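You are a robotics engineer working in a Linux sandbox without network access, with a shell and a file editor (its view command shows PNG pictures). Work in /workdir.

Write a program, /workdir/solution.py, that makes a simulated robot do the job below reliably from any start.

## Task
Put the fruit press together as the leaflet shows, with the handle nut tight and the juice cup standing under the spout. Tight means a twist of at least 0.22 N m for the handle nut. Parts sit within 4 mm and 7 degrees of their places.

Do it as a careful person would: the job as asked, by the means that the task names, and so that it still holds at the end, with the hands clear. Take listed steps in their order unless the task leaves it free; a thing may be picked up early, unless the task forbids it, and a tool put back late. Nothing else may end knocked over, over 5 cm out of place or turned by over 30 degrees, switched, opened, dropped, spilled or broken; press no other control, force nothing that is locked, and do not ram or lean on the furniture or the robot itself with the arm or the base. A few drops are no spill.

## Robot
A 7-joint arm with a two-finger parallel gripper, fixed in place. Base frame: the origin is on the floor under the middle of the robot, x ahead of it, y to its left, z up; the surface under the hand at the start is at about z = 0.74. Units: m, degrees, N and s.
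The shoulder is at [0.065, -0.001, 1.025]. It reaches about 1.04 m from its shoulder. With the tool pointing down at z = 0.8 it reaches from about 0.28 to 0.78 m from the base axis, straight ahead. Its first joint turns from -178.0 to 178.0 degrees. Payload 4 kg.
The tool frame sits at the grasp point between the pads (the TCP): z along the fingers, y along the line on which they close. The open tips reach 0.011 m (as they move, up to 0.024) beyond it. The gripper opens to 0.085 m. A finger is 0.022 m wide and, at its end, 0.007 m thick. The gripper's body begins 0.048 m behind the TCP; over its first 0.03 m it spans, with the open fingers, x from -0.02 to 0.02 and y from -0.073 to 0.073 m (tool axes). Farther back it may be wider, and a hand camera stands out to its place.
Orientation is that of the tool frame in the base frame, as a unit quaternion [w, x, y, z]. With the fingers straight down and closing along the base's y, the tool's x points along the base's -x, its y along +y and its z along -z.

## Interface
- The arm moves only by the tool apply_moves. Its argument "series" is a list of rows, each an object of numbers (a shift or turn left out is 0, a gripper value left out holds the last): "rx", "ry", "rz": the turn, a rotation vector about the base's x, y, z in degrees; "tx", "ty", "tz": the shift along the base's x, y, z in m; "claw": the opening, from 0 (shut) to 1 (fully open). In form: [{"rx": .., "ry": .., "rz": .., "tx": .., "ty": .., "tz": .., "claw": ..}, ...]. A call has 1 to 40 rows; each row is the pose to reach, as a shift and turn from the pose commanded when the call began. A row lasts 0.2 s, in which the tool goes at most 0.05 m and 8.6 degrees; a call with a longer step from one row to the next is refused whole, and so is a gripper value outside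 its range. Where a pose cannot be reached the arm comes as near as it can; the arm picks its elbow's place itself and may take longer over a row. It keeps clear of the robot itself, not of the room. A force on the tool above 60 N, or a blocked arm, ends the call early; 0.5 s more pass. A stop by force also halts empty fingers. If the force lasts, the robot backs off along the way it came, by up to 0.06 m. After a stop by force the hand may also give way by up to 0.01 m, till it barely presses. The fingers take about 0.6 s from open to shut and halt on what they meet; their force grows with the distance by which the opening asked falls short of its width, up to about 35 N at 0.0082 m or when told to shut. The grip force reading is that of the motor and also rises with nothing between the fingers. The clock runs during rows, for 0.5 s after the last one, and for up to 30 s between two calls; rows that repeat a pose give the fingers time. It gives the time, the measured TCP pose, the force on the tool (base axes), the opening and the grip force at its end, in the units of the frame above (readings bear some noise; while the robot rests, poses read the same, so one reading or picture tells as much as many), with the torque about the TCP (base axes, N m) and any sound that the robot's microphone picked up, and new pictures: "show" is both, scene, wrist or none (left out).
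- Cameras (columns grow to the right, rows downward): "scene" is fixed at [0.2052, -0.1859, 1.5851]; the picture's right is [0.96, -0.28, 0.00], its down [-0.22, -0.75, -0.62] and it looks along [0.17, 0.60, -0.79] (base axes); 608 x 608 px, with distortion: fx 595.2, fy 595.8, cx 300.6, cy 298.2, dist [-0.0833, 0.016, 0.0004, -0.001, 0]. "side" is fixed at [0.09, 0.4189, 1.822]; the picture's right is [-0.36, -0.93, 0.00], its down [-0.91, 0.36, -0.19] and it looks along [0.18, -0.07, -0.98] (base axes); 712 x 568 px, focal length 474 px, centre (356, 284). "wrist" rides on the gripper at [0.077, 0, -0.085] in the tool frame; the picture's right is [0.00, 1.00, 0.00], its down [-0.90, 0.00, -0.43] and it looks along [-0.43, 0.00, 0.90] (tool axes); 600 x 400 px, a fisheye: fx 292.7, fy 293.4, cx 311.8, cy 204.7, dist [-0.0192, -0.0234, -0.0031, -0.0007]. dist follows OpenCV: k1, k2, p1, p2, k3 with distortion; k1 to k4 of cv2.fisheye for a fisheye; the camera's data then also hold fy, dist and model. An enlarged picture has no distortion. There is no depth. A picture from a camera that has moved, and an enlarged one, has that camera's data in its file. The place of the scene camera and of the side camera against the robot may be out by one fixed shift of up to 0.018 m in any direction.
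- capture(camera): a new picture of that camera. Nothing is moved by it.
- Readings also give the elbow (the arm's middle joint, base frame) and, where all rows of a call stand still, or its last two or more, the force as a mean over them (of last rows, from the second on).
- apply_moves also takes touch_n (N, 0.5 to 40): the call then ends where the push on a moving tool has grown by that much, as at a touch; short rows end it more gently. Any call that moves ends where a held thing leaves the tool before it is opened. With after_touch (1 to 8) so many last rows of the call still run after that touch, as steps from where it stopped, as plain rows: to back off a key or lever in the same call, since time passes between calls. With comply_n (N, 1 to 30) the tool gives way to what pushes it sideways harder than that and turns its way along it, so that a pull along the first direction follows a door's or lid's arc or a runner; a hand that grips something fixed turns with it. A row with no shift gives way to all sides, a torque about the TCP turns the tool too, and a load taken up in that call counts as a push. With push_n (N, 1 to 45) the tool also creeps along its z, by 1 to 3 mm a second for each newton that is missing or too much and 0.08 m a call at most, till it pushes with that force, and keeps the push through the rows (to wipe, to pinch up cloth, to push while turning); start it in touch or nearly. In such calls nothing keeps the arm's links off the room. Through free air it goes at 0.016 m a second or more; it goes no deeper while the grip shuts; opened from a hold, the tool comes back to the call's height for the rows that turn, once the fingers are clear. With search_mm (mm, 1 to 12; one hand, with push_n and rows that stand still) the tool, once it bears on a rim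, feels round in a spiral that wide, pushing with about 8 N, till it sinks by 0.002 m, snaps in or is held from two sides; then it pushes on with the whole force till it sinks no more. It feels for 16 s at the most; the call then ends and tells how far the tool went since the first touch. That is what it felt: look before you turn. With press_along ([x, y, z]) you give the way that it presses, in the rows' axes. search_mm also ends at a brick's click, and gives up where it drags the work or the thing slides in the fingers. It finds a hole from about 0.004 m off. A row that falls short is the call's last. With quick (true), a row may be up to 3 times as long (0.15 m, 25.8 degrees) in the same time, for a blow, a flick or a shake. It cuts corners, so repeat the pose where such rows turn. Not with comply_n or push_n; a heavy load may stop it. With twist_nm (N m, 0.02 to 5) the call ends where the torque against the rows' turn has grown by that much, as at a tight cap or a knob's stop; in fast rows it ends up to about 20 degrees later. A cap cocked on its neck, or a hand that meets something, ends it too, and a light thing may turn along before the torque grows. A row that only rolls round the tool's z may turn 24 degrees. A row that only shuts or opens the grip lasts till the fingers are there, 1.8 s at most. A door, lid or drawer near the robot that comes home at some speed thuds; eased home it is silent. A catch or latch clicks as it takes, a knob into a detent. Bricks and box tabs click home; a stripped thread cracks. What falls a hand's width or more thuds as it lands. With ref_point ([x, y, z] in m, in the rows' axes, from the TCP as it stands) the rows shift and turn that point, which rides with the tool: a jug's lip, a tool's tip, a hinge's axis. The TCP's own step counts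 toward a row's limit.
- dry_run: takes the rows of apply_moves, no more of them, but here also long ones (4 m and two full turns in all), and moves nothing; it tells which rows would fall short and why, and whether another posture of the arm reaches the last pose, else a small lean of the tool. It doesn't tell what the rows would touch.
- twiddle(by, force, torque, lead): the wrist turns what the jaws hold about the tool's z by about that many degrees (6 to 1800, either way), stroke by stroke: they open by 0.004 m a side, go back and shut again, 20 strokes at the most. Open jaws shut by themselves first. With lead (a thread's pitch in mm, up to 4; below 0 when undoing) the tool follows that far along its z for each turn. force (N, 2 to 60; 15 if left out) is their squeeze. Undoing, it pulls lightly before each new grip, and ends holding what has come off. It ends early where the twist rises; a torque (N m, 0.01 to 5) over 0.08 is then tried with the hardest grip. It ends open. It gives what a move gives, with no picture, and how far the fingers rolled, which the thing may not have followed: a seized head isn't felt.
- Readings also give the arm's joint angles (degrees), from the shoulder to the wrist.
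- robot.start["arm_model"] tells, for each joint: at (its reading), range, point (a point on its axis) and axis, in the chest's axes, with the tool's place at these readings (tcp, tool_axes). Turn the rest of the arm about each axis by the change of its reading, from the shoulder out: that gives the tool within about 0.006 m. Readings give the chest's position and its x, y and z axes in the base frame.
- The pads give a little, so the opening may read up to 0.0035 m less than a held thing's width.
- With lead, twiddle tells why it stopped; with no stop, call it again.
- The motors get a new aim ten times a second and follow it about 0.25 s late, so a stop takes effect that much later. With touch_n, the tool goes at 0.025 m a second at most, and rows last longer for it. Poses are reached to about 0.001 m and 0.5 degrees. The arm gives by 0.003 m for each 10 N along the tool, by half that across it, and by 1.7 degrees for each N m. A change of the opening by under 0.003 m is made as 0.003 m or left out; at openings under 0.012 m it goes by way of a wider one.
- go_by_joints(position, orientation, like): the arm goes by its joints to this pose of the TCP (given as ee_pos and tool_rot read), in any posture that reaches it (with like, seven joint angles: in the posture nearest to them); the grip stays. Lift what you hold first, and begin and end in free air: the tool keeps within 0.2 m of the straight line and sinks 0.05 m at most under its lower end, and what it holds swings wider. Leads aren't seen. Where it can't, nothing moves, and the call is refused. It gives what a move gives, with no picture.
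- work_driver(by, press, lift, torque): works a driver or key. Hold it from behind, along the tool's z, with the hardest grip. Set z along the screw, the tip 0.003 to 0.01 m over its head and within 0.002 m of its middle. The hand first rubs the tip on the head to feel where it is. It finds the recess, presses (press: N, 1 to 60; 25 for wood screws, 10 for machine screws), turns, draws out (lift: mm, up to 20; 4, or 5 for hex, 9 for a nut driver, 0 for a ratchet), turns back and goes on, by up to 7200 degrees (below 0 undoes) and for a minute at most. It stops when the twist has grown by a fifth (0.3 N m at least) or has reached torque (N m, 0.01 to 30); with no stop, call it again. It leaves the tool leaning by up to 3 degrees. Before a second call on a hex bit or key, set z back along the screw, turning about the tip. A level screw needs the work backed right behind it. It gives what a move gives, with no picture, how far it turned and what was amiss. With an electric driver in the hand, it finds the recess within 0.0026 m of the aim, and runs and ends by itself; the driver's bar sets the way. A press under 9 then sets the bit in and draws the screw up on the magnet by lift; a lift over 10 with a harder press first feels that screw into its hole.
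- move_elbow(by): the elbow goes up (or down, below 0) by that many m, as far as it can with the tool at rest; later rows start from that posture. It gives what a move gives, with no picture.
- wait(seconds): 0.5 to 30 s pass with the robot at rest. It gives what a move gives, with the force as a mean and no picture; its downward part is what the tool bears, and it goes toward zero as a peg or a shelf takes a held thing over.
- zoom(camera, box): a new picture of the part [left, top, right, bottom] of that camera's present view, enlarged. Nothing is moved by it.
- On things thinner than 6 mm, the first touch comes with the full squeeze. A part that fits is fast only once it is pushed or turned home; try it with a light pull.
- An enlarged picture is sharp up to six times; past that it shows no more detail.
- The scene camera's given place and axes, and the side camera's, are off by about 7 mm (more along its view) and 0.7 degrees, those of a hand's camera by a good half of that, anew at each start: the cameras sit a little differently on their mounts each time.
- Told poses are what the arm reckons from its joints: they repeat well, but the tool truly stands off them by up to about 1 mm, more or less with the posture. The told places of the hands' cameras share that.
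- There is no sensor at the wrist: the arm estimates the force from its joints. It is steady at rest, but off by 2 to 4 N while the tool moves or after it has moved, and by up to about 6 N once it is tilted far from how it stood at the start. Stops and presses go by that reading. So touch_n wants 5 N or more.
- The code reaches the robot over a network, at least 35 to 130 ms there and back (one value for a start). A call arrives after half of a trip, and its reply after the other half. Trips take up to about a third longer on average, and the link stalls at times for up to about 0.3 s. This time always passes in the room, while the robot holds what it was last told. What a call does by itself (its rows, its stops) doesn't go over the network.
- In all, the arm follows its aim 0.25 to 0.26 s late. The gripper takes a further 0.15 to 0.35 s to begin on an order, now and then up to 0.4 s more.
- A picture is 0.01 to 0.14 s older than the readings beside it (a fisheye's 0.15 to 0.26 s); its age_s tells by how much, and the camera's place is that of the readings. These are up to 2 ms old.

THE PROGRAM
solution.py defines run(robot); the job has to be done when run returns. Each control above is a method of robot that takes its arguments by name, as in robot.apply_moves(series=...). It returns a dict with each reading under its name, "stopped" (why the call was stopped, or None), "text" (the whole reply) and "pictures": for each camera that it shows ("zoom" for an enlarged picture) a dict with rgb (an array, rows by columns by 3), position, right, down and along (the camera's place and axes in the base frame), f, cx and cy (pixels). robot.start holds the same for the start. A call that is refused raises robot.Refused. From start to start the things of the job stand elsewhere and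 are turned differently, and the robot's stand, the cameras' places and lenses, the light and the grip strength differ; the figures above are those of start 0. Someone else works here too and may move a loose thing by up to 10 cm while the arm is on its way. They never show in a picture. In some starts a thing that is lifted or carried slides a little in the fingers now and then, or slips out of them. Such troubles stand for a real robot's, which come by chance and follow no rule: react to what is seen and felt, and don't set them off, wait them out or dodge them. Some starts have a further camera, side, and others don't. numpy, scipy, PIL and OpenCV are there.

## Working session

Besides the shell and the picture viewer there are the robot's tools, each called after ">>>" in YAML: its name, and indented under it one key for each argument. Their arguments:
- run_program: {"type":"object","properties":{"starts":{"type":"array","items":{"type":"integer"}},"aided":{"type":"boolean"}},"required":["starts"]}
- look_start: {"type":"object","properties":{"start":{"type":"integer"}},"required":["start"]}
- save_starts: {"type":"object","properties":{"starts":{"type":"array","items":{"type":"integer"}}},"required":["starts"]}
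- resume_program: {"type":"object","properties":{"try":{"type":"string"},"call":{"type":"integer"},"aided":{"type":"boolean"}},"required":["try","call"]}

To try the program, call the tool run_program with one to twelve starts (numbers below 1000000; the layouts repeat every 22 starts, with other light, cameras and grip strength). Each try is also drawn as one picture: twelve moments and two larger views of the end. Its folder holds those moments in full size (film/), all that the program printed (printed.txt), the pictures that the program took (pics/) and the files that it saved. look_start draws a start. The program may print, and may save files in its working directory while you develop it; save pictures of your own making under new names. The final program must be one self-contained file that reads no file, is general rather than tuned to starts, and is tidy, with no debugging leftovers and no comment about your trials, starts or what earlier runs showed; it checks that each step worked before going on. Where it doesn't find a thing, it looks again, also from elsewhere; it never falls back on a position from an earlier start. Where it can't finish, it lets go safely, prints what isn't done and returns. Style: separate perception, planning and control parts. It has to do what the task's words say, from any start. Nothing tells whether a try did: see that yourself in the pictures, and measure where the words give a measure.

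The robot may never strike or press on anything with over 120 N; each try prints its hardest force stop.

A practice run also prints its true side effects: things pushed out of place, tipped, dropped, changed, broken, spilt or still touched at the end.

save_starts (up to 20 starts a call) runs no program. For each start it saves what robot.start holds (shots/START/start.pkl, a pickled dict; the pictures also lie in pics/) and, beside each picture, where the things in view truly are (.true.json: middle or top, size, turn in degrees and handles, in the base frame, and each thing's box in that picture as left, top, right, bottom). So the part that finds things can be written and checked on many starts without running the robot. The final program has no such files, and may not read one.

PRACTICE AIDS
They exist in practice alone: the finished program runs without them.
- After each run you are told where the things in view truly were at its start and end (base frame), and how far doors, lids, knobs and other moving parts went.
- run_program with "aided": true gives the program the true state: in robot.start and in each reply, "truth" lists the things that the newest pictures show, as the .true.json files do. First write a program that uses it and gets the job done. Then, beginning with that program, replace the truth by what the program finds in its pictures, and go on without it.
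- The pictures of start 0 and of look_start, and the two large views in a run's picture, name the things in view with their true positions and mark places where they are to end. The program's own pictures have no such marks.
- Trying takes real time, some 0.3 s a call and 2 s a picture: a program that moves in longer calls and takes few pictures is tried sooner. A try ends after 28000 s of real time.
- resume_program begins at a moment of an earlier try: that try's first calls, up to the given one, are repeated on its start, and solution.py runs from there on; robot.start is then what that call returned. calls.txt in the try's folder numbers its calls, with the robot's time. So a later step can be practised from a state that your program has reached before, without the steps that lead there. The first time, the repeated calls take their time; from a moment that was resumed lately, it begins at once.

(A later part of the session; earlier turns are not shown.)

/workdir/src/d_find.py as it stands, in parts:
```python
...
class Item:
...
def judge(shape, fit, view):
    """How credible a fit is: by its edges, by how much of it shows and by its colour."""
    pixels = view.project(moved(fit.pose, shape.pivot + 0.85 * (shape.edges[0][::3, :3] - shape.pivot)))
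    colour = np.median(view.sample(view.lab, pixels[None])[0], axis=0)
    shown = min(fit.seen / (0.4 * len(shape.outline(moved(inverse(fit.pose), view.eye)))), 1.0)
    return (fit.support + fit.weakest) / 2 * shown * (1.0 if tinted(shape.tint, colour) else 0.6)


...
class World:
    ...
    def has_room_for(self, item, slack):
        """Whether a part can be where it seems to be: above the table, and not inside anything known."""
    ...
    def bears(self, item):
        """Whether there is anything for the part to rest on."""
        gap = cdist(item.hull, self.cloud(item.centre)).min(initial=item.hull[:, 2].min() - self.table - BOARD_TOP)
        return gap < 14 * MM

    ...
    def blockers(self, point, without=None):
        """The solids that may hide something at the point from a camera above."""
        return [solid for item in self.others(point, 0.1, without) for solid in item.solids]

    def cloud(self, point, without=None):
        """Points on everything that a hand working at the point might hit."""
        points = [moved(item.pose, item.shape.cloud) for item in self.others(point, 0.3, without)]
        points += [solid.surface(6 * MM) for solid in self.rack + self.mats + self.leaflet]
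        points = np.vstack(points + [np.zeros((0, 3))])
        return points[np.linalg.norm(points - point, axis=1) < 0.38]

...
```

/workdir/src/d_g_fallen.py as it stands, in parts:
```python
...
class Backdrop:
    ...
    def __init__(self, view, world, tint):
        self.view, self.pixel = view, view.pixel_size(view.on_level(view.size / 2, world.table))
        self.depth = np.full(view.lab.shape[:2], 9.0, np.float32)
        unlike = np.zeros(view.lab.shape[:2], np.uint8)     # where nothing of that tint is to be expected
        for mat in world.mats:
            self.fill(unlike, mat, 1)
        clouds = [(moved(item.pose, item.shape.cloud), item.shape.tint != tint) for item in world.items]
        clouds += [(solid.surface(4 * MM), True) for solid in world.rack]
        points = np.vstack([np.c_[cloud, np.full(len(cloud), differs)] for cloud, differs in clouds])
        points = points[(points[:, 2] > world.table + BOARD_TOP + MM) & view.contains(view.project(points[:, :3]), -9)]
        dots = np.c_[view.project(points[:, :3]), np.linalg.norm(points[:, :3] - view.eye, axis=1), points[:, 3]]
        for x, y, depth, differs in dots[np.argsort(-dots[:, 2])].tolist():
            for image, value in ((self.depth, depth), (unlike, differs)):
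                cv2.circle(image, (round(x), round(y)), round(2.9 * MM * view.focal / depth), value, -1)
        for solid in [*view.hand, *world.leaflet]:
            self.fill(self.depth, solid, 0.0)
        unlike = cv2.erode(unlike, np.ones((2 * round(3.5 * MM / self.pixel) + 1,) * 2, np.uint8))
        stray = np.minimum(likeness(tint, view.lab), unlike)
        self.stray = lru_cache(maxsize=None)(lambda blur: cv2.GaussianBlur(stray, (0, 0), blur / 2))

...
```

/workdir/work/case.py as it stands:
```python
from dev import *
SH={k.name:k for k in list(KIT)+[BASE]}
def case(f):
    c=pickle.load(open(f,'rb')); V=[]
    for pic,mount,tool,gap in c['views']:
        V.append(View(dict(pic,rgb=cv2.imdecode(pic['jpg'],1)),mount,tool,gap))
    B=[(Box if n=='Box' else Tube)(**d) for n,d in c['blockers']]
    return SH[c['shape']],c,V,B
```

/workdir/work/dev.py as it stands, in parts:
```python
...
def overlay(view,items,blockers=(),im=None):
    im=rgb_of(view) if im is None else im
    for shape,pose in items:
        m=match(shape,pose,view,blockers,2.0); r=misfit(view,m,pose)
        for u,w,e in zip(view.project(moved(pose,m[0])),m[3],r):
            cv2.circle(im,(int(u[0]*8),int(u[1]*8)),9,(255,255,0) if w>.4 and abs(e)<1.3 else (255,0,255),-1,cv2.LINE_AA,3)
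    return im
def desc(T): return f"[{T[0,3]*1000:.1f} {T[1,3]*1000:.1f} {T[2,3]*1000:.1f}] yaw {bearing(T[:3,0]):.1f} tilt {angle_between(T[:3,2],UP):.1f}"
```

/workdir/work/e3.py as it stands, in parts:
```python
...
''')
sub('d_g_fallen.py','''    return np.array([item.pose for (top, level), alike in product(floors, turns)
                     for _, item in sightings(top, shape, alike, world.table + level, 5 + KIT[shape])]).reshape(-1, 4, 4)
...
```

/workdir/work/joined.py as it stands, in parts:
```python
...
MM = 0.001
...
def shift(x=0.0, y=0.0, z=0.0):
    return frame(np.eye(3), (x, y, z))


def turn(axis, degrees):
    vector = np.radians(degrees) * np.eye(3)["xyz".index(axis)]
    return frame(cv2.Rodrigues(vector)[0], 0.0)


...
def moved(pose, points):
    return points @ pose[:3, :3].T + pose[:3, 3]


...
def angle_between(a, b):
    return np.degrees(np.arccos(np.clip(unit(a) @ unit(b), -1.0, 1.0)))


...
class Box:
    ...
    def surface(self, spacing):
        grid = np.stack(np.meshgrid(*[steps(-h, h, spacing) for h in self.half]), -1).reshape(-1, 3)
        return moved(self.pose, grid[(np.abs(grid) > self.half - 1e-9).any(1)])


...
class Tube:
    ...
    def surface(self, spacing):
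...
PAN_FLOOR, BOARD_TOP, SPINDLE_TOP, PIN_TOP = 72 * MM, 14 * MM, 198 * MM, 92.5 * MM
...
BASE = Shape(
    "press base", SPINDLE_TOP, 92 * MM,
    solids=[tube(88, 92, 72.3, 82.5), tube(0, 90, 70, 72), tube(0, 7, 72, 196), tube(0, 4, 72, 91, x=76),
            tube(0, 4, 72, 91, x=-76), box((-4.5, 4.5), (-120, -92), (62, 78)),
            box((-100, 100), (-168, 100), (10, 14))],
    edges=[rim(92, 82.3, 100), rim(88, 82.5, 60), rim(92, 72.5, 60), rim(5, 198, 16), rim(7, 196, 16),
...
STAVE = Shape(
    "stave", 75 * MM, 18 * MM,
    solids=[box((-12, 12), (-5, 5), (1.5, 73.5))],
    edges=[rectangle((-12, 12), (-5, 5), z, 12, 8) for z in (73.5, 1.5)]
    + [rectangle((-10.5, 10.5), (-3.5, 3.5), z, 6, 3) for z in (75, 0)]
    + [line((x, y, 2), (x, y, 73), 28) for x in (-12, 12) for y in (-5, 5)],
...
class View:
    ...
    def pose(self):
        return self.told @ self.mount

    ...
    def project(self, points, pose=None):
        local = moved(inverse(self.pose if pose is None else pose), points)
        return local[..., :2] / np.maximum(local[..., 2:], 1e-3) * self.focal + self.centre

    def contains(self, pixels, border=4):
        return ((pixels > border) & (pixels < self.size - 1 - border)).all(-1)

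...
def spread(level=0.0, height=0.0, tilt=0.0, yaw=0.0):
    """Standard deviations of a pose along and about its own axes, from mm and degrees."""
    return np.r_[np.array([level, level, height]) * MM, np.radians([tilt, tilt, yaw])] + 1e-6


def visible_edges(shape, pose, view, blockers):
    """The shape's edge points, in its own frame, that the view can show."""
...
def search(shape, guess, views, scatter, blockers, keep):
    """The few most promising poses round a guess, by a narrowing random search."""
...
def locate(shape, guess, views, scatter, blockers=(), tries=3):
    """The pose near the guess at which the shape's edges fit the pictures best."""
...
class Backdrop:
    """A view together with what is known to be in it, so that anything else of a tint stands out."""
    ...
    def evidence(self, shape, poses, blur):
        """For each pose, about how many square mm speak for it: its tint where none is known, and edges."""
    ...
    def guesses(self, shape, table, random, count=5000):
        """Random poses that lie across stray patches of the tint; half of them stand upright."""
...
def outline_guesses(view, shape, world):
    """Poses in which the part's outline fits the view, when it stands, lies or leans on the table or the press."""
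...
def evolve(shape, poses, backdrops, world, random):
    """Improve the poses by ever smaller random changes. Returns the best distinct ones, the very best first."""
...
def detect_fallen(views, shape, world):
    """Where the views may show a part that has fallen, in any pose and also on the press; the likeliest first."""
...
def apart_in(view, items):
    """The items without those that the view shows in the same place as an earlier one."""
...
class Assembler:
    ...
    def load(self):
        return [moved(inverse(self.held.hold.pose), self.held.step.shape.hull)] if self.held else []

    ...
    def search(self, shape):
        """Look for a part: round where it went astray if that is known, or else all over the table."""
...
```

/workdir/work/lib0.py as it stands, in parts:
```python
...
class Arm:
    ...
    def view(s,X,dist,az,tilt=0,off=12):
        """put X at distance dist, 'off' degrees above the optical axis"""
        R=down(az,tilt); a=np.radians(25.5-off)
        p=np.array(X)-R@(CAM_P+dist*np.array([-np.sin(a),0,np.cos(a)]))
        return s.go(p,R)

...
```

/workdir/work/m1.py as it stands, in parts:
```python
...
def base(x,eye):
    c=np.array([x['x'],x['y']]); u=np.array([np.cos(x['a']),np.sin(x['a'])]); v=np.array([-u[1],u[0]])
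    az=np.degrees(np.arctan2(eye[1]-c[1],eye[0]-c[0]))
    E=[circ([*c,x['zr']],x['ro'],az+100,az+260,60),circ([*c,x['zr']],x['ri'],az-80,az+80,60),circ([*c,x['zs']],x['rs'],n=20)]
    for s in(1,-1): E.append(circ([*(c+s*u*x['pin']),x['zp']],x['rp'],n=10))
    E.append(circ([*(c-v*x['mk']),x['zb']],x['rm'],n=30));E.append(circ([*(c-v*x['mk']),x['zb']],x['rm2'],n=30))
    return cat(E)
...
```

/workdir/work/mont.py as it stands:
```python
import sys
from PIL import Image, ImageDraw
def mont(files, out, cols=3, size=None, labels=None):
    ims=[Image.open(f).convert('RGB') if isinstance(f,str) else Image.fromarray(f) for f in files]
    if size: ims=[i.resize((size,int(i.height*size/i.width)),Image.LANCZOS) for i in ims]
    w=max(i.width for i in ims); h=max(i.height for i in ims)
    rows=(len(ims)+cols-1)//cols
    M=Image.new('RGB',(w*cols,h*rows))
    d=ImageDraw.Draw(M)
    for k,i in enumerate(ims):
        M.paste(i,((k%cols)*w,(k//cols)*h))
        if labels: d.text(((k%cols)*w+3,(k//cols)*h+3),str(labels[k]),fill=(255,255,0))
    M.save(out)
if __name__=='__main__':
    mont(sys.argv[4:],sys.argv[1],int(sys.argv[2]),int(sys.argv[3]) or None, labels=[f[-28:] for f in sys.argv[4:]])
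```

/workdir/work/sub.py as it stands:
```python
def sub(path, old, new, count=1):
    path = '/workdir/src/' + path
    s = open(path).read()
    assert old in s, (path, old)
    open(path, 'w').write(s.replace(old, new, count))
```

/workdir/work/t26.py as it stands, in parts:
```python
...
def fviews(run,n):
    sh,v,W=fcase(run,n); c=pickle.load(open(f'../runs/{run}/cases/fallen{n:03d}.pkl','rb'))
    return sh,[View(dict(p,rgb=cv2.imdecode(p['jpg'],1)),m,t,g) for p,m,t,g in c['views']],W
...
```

View /workdir/work/m.png

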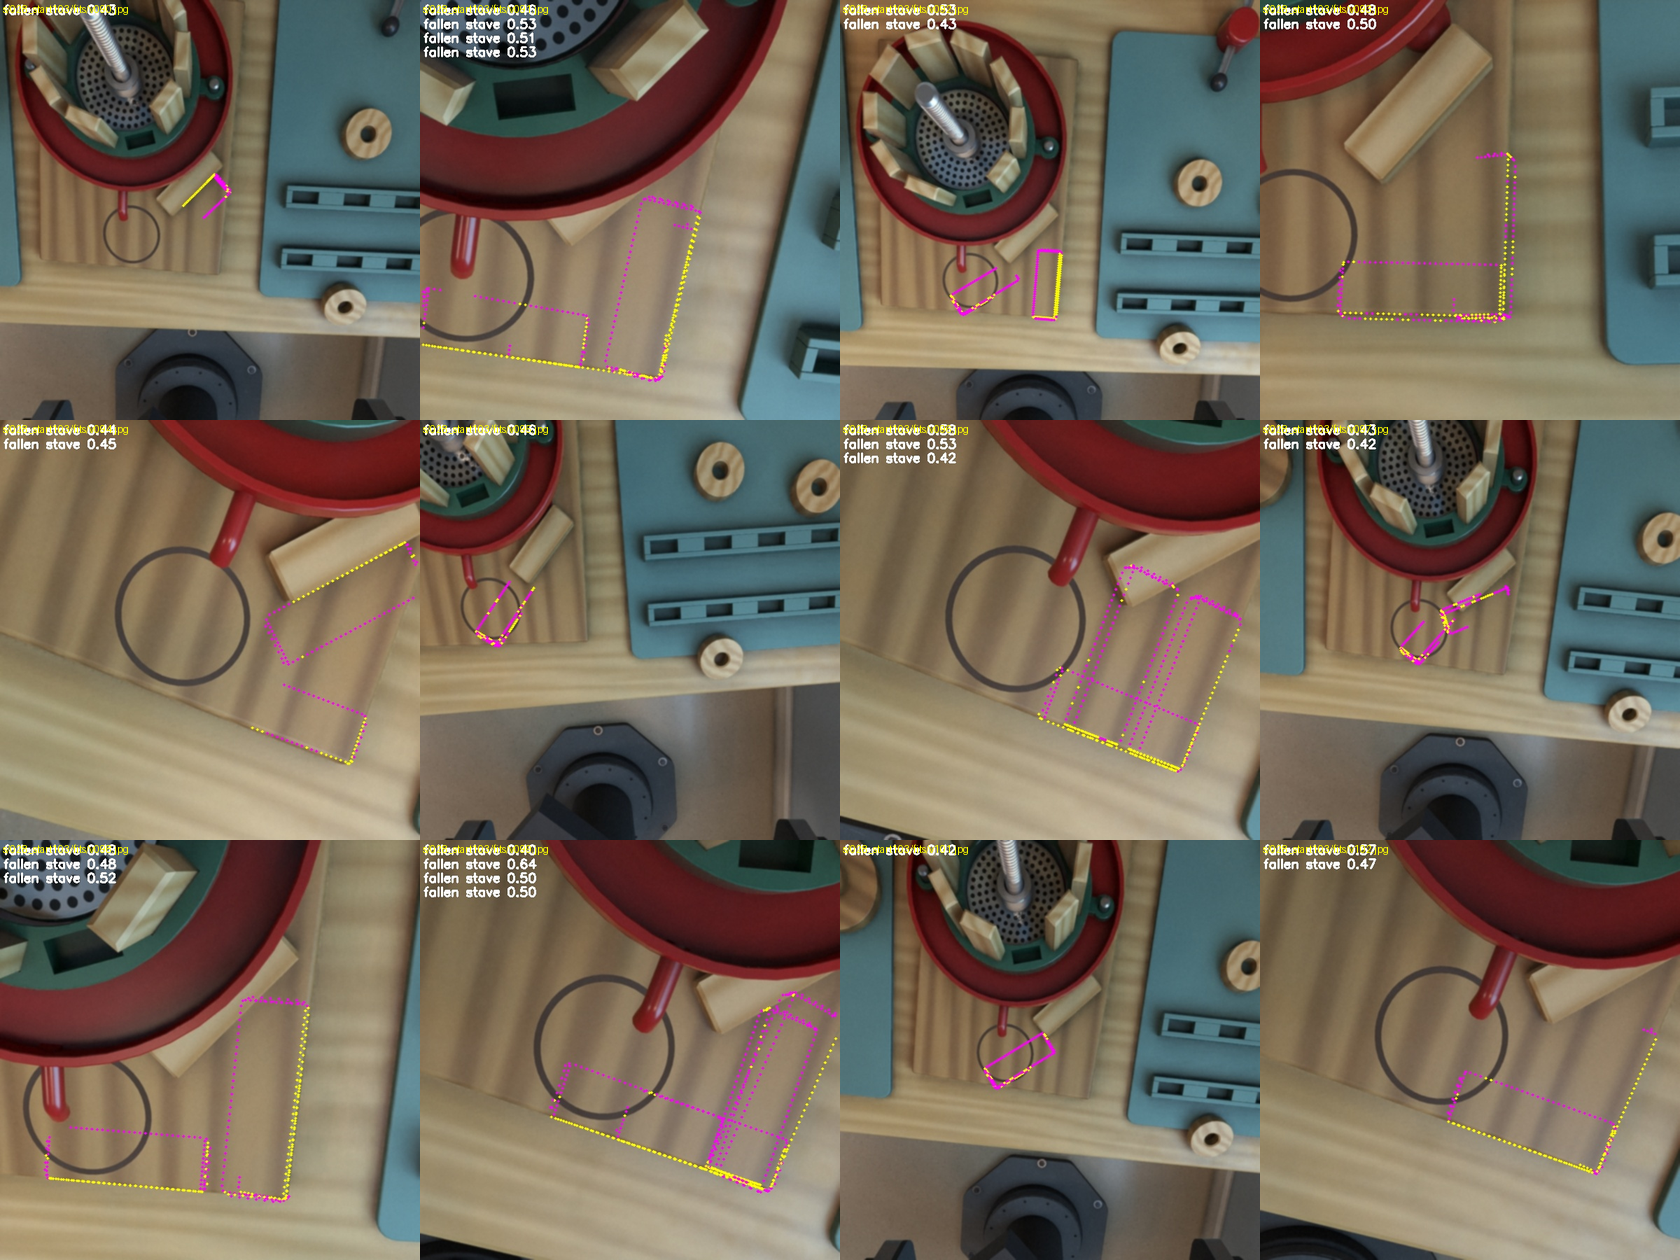

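```bash
cd /workdir/work; cat t19.py t26.py; cat > t31.py <<'E'
from t19 import *
import sys
for n in (10,11,13):
    shape,views,W=fcase2('028_start103',n) if 'fcase2' in globals() else (None,None,None)
E
```

```text
from case import *
import re,os
def fcase(run,n):
    c=pickle.load(open(f'../runs/{run}/cases/fallen{n:03d}.pkl','rb')); pic,mount,tool,gap=c['view']
    v=View(dict(pic,rgb=cv2.imdecode(pic['jpg'],1)),mount,tool,gap)
    W=World(c['base']); W.table=c['table']; W.base.pose=c['base']
    for key in ('mounted','loose'): setattr(W,key,[Item(SH[n],p,q) for n,p,q in c[key]])
    S0=pickle.load(open(f'../runs/{run}/state0.pkl','rb')); FX=[Box(*b) for b in S0['fixtures']]; W.rack=[b for b in FX if b.half[1]<.1]; W.leaflet=[b for b in FX if b.half[1]>.1]; W.mats=[Box(*b) for b in S0['mats']]
    return SH[c['shape']],v,W
def firsts(run):
    n=0; out=[]; pend=None
    for l in open(f'../runs/{run}/log.txt'):
        if 'DROP' in l: pend=l
        if ' fallen ' in l:
            n+=1
            if pend: out.append((n,pend.split('DROP')[1].split(' at')[0].strip())); pend=None
    return out
if __name__=='__main__':
    fs=[]
    for run in ('025_start62','025_start63'):
        F=firsts(run); print(run,F)
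        for n,name in F:
            if name=='stave':
                sh,v,W=fcase(run,n); im=rgb_of(v)
                for i in W.loose+W.mounted:
                    if i.shape is STAVE: cv2.circle(im,tuple(v.project(moved(i.pose,UP*.075)).astype(int).tolist()),5,(255,0,255),-1)
                f=f'{run[-2:]}_{n}.jpg'; cv2.imwrite(f,im[:,:,::-1]); fs.append(f)
    os.system('python3 mont.py m.png 4 400 '+' '.join(fs)+'; rm '+' '.join(fs))
from t19 import *
def fviews(run,n):
    sh,v,W=fcase(run,n); c=pickle.load(open(f'../runs/{run}/cases/fallen{n:03d}.pkl','rb'))
    return sh,[View(dict(p,rgb=cv2.imdecode(p['jpg'],1)),m,t,g) for p,m,t,g in c['views']],W
if __name__=='__main__':
    fs=[]; run=sys.argv[1]
    for n in map(int,sys.argv[2:]):
        sh,V,W=fviews(run,n); t=time.time(); F=detect_fallen(V,sh,W); t=time.time()-t
        print(n,len(V),f'{t:.0f}s',[f'{(i.centre*1000).round().astype(int).tolist()} t{tilt(i.pose):.0f} q{i.quality:.2f}' for i in F][:3])
        im=overlay(V[-1],[(sh,i.pose) for i in F[:2]]); f=f'{n}.jpg'; cv2.imwrite(f,im[:,:,::-1]); fs.append(f)
    os.system('python3 mont.py m.png 4 400 '+' '.join(fs)+'; rm '+' '.join(fs))
```

```bash
cd /workdir/work; cat > t31.py <<'E'
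from t26 import *
sh,V,W=fviews('028_start103',11)
print([ (i.shape.name,desc(i.pose)) for i in W.loose if i.shape is STAVE])
true=shift(.401,.390,.759)@turn('z',91)@turn('x',90)@shift(z=-.0375)
it=Item(STAVE,true); print(desc(true), it.centre)
f=locate(STAVE,true,V,spread(1.5,1.5,3,3),W.blockers(it.centre),tries=2); print(desc(f.pose),f.support,f.weakest,judge(STAVE,f,V[-1]))
it=Item(STAVE,f.pose); print(it.centre,W.has_room_for(it,4*MM),W.has_room_for(it,5*MM),W.bears(it))
B=[Backdrop(v,W,'warm') for v in V]
for b in B: print([b.evidence(STAVE,f.pose[None],bl*MM).round() for bl in (3,1.5,.4)])
F=detect_fallen(V,sh,W)
for i in F:
    print(desc(i.pose),i.quality,[b.evidence(STAVE,i.pose[None],.4*MM).round() for b in B])
G=outline_guesses(V[-1],sh,W); print(sorted(round(np.linalg.norm(Item(STAVE,g).centre-it.centre)*1000) for g in G)[:10])
ims=[]
for k,b in enumerate(B):
    cv2.imwrite(f'a{k}.png',np.hstack([overlay(b.view,[(STAVE,f.pose)])[:,:,::-1],cv2.cvtColor(((b.stray(3.0)+1)*127).astype('u1'),cv2.COLOR_GRAY2BGR),cv2.cvtColor((b.depth.clip(0,.6)*400).astype('u1'),cv2.COLOR_GRAY2BGR)]))
a=[cv2.resize(cv2.imread(f'a{k}.png'),(1500,500)) for k in range(2)]; cv2.imwrite('m.png',np.vstack(a))
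E
python3 t31.py
```

```text
[]
[363.5 389.3 759.0] yaw 91.0 tilt 90.0 [0.401 0.39  0.759]
[362.4 389.1 759.5] yaw 90.9 tilt 89.4 0.8446882979104187 0.7115138016322452 0.7781010497713319
[0.3999 0.3897 0.7599] True True True
[array([665.]), array([599.]), array([599.])]
[array([798.]), array([824.]), array([584.])]
[405.3 352.9 758.5] yaw -48.9 tilt 94.6 0.43306837919645536 [array([1508.]), array([1520.])]
[377.9 383.5 748.8] yaw 135.9 tilt 85.8 0.403855696201064 [array([1387.]), array([1470.])]
[417.4 365.1 765.5] yaw 91.1 tilt 90.8 0.437997265348531 [array([1691.]), array([1675.])]
[340.5 332.1 754.2] yaw 43.0 tilt 88.8 0.4689341460849637 [array([1452.]), array([1489.])]
[6, 7, 9, 11, 14, 16, 16, 17, 17, 17]
```

View /workdir/work/m.png

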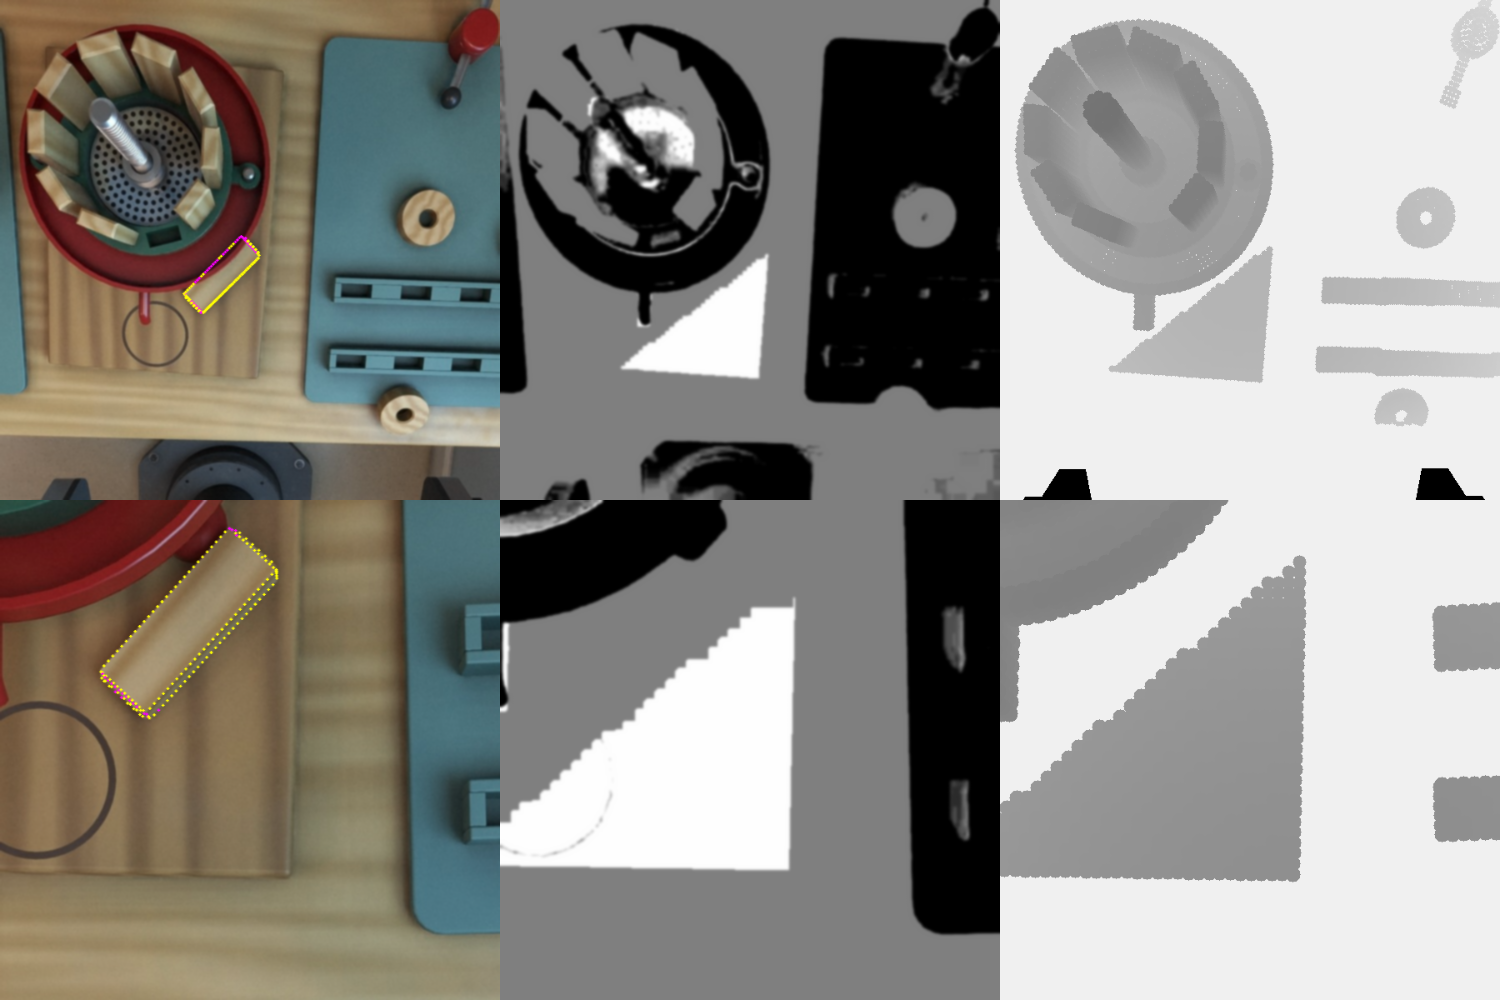

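```bash
cd /workdir/work; cat > e4.py <<'E'
from sub import sub
sub('d_g_fallen.py','''        clouds = [(moved(item.pose, item.shape.cloud), item.shape.tint != tint) for item in world.items]
        clouds += [(solid.surface(4 * MM), True) for solid in world.rack]
        points = np.vstack([np.c_[cloud, np.full(len(cloud), differs)] for cloud, differs in clouds])
        points = points[(points[:, 2] > world.table + BOARD_TOP + MM) & view.contains(view.project(points[:, :3]), -9)]
''','''        clouds = [(moved(item.pose, item.shape.cloud), item.shape.tint != tint) for item in world.mounted + world.loose]
        clouds += [(solid.surface(4 * MM), True) for solid in world.rack]
        clouds += [(moved(world.base.pose, BASE.cloud[BASE.cloud[:, 2] > BOARD_TOP + MM]), True)]   # not its board
        points = np.vstack([np.c_[cloud, np.full(len(cloud), differs)] for cloud, differs in clouds])
        points = points[view.contains(view.project(points[:, :3]), -9)]
''')
E
python3 e4.py; python3 t26.py 028_start103 3 4 6 7 8 9 10 11 12 13 14 15
```

```text
3 1 4s ['[387, 390, 767] t104 q0.52']
4 2 5s ['[400, 390, 762] t91 q0.73']
6 1 4s ['[399, 390, 769] t92 q0.64']
7 2 7s []
8 1 5s ['[434, 496, 826] t88 q0.48']
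9 2 6s []
10 1 5s []
11 2 6s ['[400, 390, 760] t89 q0.84']
12 2 5s ['[400, 390, 762] t90 q0.79']
13 1 4s ['[400, 392, 758] t86 q0.59']
14 2 4s ['[400, 391, 761] t88 q0.43']
15 1 4s ['[416, 484, 838] t72 q0.59']
```

View /workdir/work/m.png

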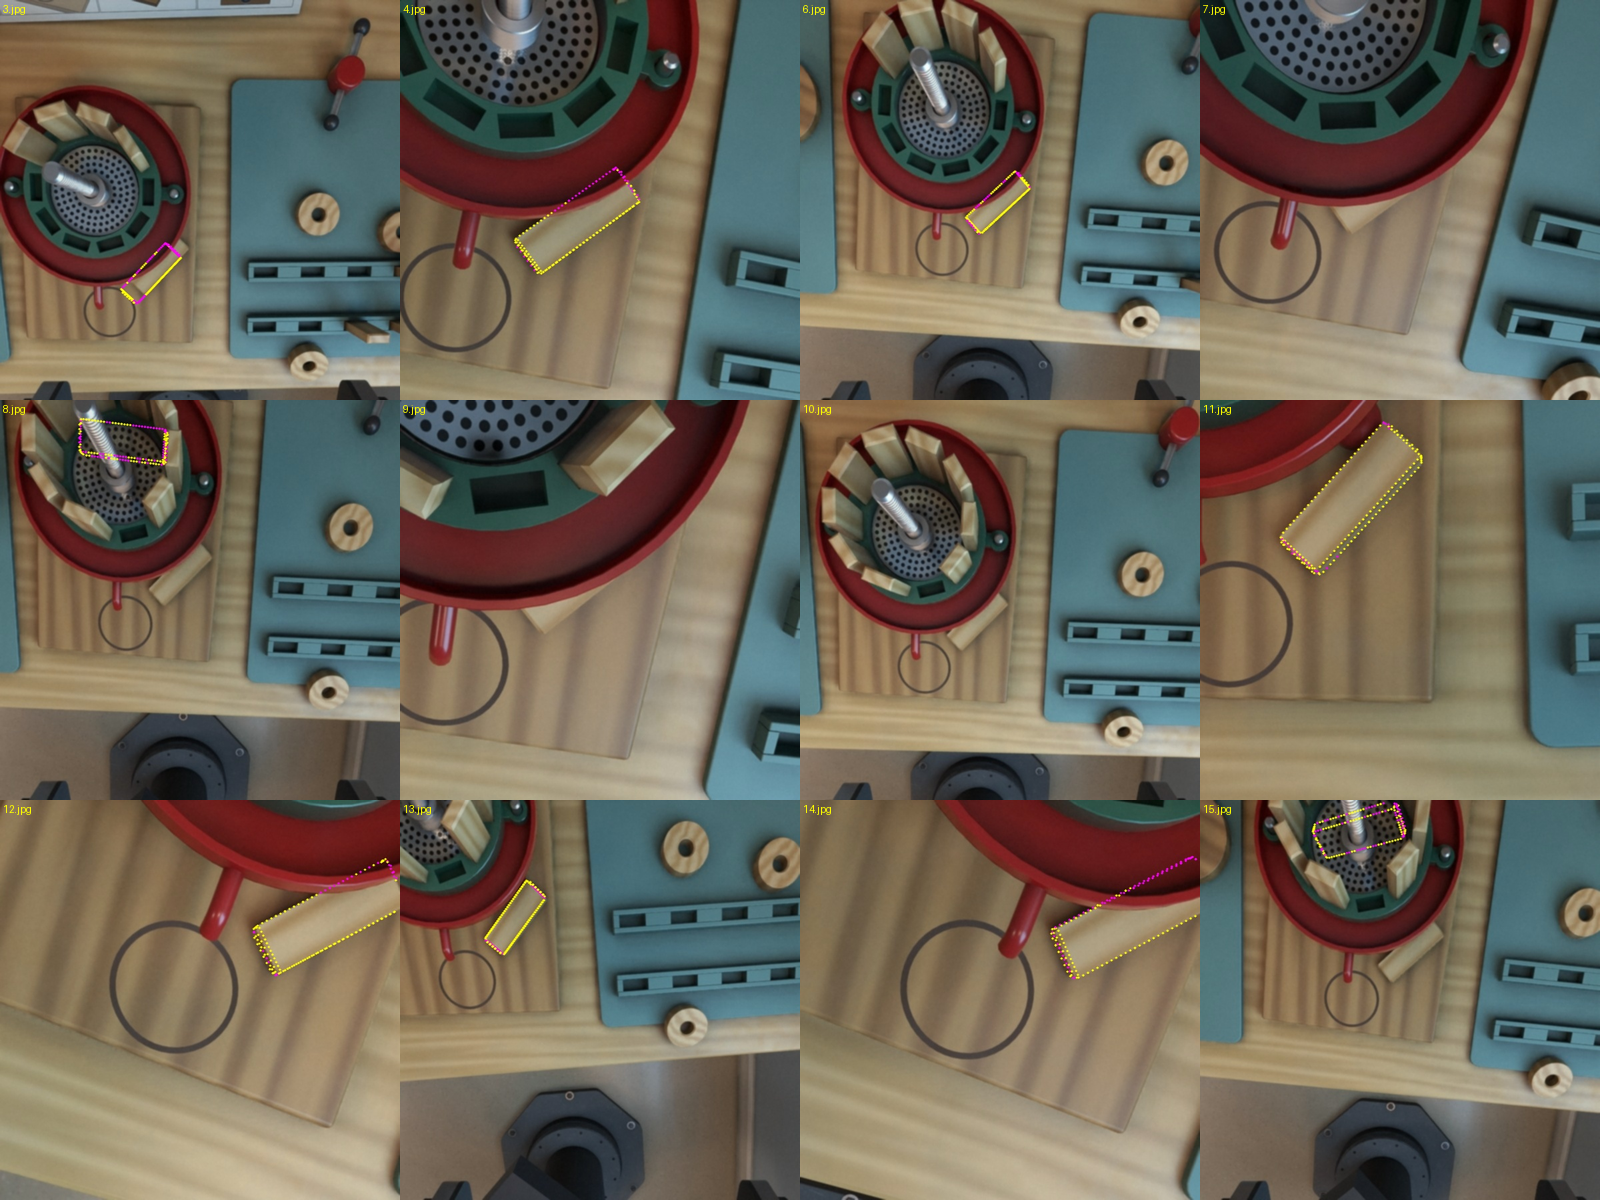

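```bash
cd /workdir/work; cat > t32.py <<'E'
"""regression set: (run, n, truth centre) for single wide views of staves later gripped"""
from t26 import *
import json
out=[]
for d in sorted(glob.glob('../runs/02[5678]_start*')):
    run=os.path.basename(d); ep=[]; cand=None
    for l in open(d+'/log.txt'):
        if 'DROP' in l or 'slipped' in l: ep=[]; cand=None
        m=re.search(r'fallen #(\d+) x1 stave',l)
        if m: ep.append(int(m[1]))
        m=re.search(r'rerefit stave \[(\S+) (\S+) (\S+)\].* t(\S+) s',l)
        if 'confirm True' in l: cand=True
        if 'X approach' in l or 'X grip' in l: cand=None
        if m and cand: last=l.split()[1]
        if 'gripped' in l and ep:
            if cand and float(re.search(r'gap (\S+)',l)[1])>5:
                f=glob.glob(f'{d}/cases/{last}_rerefit_stave.pkl')
                if f:
                    c=Item(STAVE,pickle.load(open(f[0],'rb'))['fit'])
                    out+=[(run,n,c.pose.tolist()) for n in ep[-4:]]
            ep=[]; cand=None
true=shift(.4,.39,.7595)@turn('z',91)@turn('x',90)@shift(z=-.0375)
out+=[('028_start103',n,true.tolist()) for n in (3,6,8,10,13,15,18,20,22,24)]
keep=[]
for run,n,p in out:
    try: sh,V,W=fviews(run,n)
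    except Exception as e: continue
    p=np.array(p); v=V[-1]; c=Item(STAVE,p).centre
    if len(V)==1 and len(visible_edges(STAVE,p,v,W.blockers(c)))>45 and locate(STAVE,p,[v],spread(2,2,2,2),W.blockers(c)).support>.4: keep.append((run,n,p.tolist()))
json.dump(keep,open('reg.json','w')); print(len(out),len(keep))
E
python3 t32.py; cat > t33.py <<'E'
from t26 import *
import json
from multiprocessing import Pool
cv2.setNumThreads(1)
if len(sys.argv)>1: exec(open(sys.argv[1]).read(),S.__dict__)
def one(a):
    run,n,p=a; sh,V,W=fviews(run,n); v=V[-1]; c=Item(STAVE,np.array(p)).centre
    F=S.apart_in(v,S.detect_fallen(V,sh,W))[:3]
    r=[k for k,i in enumerate(F) if angle_between(i.centre-v.eye,c-v.eye)<3]
    return (r[0] if r else -1), len(F)
K=json.load(open('reg.json')); t=time.time()
with Pool(2) as P: R=P.map(one,K)
print('n',len(K),'first',sum(r==0 for r,_ in R),'found',sum(r>=0 for r,_ in R),'false',sum(n-(r>=0) for r,n in R),f'{time.time()-t:.0f}s',[(k[0][-3:],k[1]) for k,(r,_) in zip(K,R) if r<0])
E
OMP_NUM_THREADS=1 OPENBLAS_NUM_THREADS=1 python3 t33.py
```

```text
110 99
n 99 first 74 found 78 false 83 247s [('t66', 12), ('t66', 14), ('t66', 17), ('t66', 19), ('t69', 9), ('t69', 11), ('t69', 15), ('t73', 118), ('t76', 9), ('t76', 25), ('t80', 137), ('t80', 145), ('t83', 187), ('103', 3), ('103', 8), ('103', 10), ('103', 15), ('103', 18), ('103', 20), ('103', 22), ('103', 24)]
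```

```bash
cd /workdir/work; cat > t34.py <<'E'
from t26 import *
import json
K=json.load(open('reg.json')); want=[('t66', 12), ('t66', 14), ('t66', 17), ('t66', 19), ('t69', 9), ('t69', 11), ('t69', 15), ('t73', 118), ('t76', 9), ('t76', 25), ('t80', 137), ('t80', 145), ('t83', 187), ('103', 3), ('103', 8), ('103', 18)]
fs=[]
for run,n,p in K:
    if (run[-3:],n) not in want: continue
    sh,V,W=fviews(run,n); v=V[-1]; p=np.array(p); c=Item(STAVE,p).centre
    f=locate(STAVE,p,[v],spread(2,2,2,2),W.blockers(c)); B=Backdrop(v,W,'warm'); it=Item(STAVE,f.pose)
    G=[g for g in outline_guesses(v,sh,W) if W.has_room_for(Item(sh,g),5*MM)]
    random=np.random.default_rng(0); poses=np.concatenate([np.reshape(G,(-1,4,4)),B.guesses(sh,W.table,random)])
    P,Sc=evolve(sh,poses,[B],W,random)
    print(run[-3:],n,f'sup {f.support:.2f} judge {judge(sh,f,v):.2f} ev',B.evidence(sh,f.pose[None],.4*MM).round(),'room',W.has_room_for(it,4*MM),W.bears(it),'scores',Sc.round().astype(int).tolist(),'ang',[round(angle_between(Item(sh,q).centre-v.eye,c-v.eye)) for q in P])
    im=overlay(v,[(sh,p)])
    for q in P: cv2.circle(im,tuple(v.project(Item(sh,q).centre).astype(int).tolist()),6,(0,255,255),-1)
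    s=cv2.cvtColor(((B.stray(3.0)+1)*127).astype('u1'),cv2.COLOR_GRAY2BGR); im=np.hstack([im[:,:,::-1],s])
    fs.append(cv2.resize(im,(600,300)))
cv2.imwrite('m.png',np.vstack([np.hstack((fs+[0*fs[0]]*3)[k:k+3]) for k in range(0,len(fs),3)]))
E
python3 t34.py
```

```text
t66 12 sup 0.70 judge 0.65 ev [57.] room False True scores [425, 416, 406, 400, 365, 356, 341, 316, 201, 181] ang [26, 27, 28, 28, 28, 26, 29, 15, 15, 15]
t66 14 sup 0.63 judge 0.61 ev [59.] room False True scores [359, 325, 270, 252, 234, 211, 151, 142, 126, 113] ang [27, 15, 27, 25, 25, 29, 38, 5, 15, 16]
t66 17 sup 0.60 judge 0.55 ev [74.] room False True scores [1487, 1451, 1413, 1400, 1358, 1290, 1283, 1190, 1074, 1041] ang [24, 24, 27, 24, 27, 24, 27, 28, 24, 23]
t66 19 sup 0.70 judge 0.62 ev [72.] room False True scores [291, 282, 264, 260, 250, 243, 241, 217, 185, 122] ang [15, 15, 27, 27, 27, 29, 24, 25, 31, 6]
t69 9 sup 0.78 judge 0.73 ev [288.] room True True scores [1896, 1896, 1896, 1858, 1771, 1766, 1714, 1586] ang [25, 25, 25, 26, 29, 29, 28, 28]
t69 11 sup 0.69 judge 0.67 ev [558.] room True True scores [1853, 1852, 1847, 1841, 1769, 1669, 1661, 1611, 1561, 1316] ang [32, 31, 31, 31, 33, 34, 34, 28, 34, 36]
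t69 15 sup 0.77 judge 0.75 ev [57.] room False True scores [416, 413, 173, 128, 114, 113, 98, 78, 56, 56] ang [6, 6, 10, 6, 27, 18, 39, 18, 30, 9]
t73 118 sup 0.62 judge 0.57 ev [59.] room False True scores [1204, 1122, 986, 179, 177, 160, 155, 149, 136, 133] ang [5, 5, 5, 8, 19, 24, 3, 15, 16, 17]
t76 9 sup 0.71 judge 0.67 ev [420.] room True True scores [723, 715, 621, 606, 593, 588, 553, 510, 458, 439] ang [30, 30, 31, 31, 32, 29, 32, 29, 0, 0]
t76 25 sup 0.67 judge 0.40 ev [117.] room True True scores [831, 787, 765, 757, 697, 529, 488, 432, 318, 303] ang [14, 15, 14, 17, 13, 16, 13, 17, 11, 10]
t80 137 sup 0.55 judge 0.48 ev [-29.] room False True scores [446, 401, 376, 371, 193, 185, 163, 161, 151, 147] ang [14, 14, 14, 13, 28, 28, 26, 26, 24, 24]
t80 145 sup 0.75 judge 0.54 ev [107.] room False True scores [981, 927, 808, 769, 185, 183, 158, 153, 122, 120] ang [13, 14, 14, 13, 8, 8, 53, 52, 11, 14]
t83 187 sup 0.79 judge 0.74 ev [219.] room True True scores [1436, 1380, 1380, 1373, 1219, 1134, 1092, 1059, 1028, 972] ang [8, 8, 8, 9, 6, 10, 5, 4, 10, 10]
103 3 sup 0.66 judge 0.64 ev [102.] room False True scores [397, 347, 313, 283, 267, 174, 168, 162, 150, 113] ang [46, 46, 46, 44, 48, 32, 47, 46, 30, 41]
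103 3 sup 0.70 judge 0.60 ev [218.] room True True scores [397, 347, 313, 283, 267, 174, 168, 162, 150, 113] ang [18, 17, 18, 17, 19, 2, 18, 19, 1, 16]
103 8 sup 0.70 judge 0.58 ev [244.] room True True scores [1003, 930, 925, 917, 906, 847, 819, 772, 717, 670] ang [16, 16, 16, 15, 14, 13, 12, 16, 17, 17]
103 18 sup 0.69 judge 0.57 ev [293.] room True True scores [884, 871, 853, 849, 846, 843, 824, 821, 722] ang [16, 13, 16, 16, 13, 15, 16, 13, 12]
```

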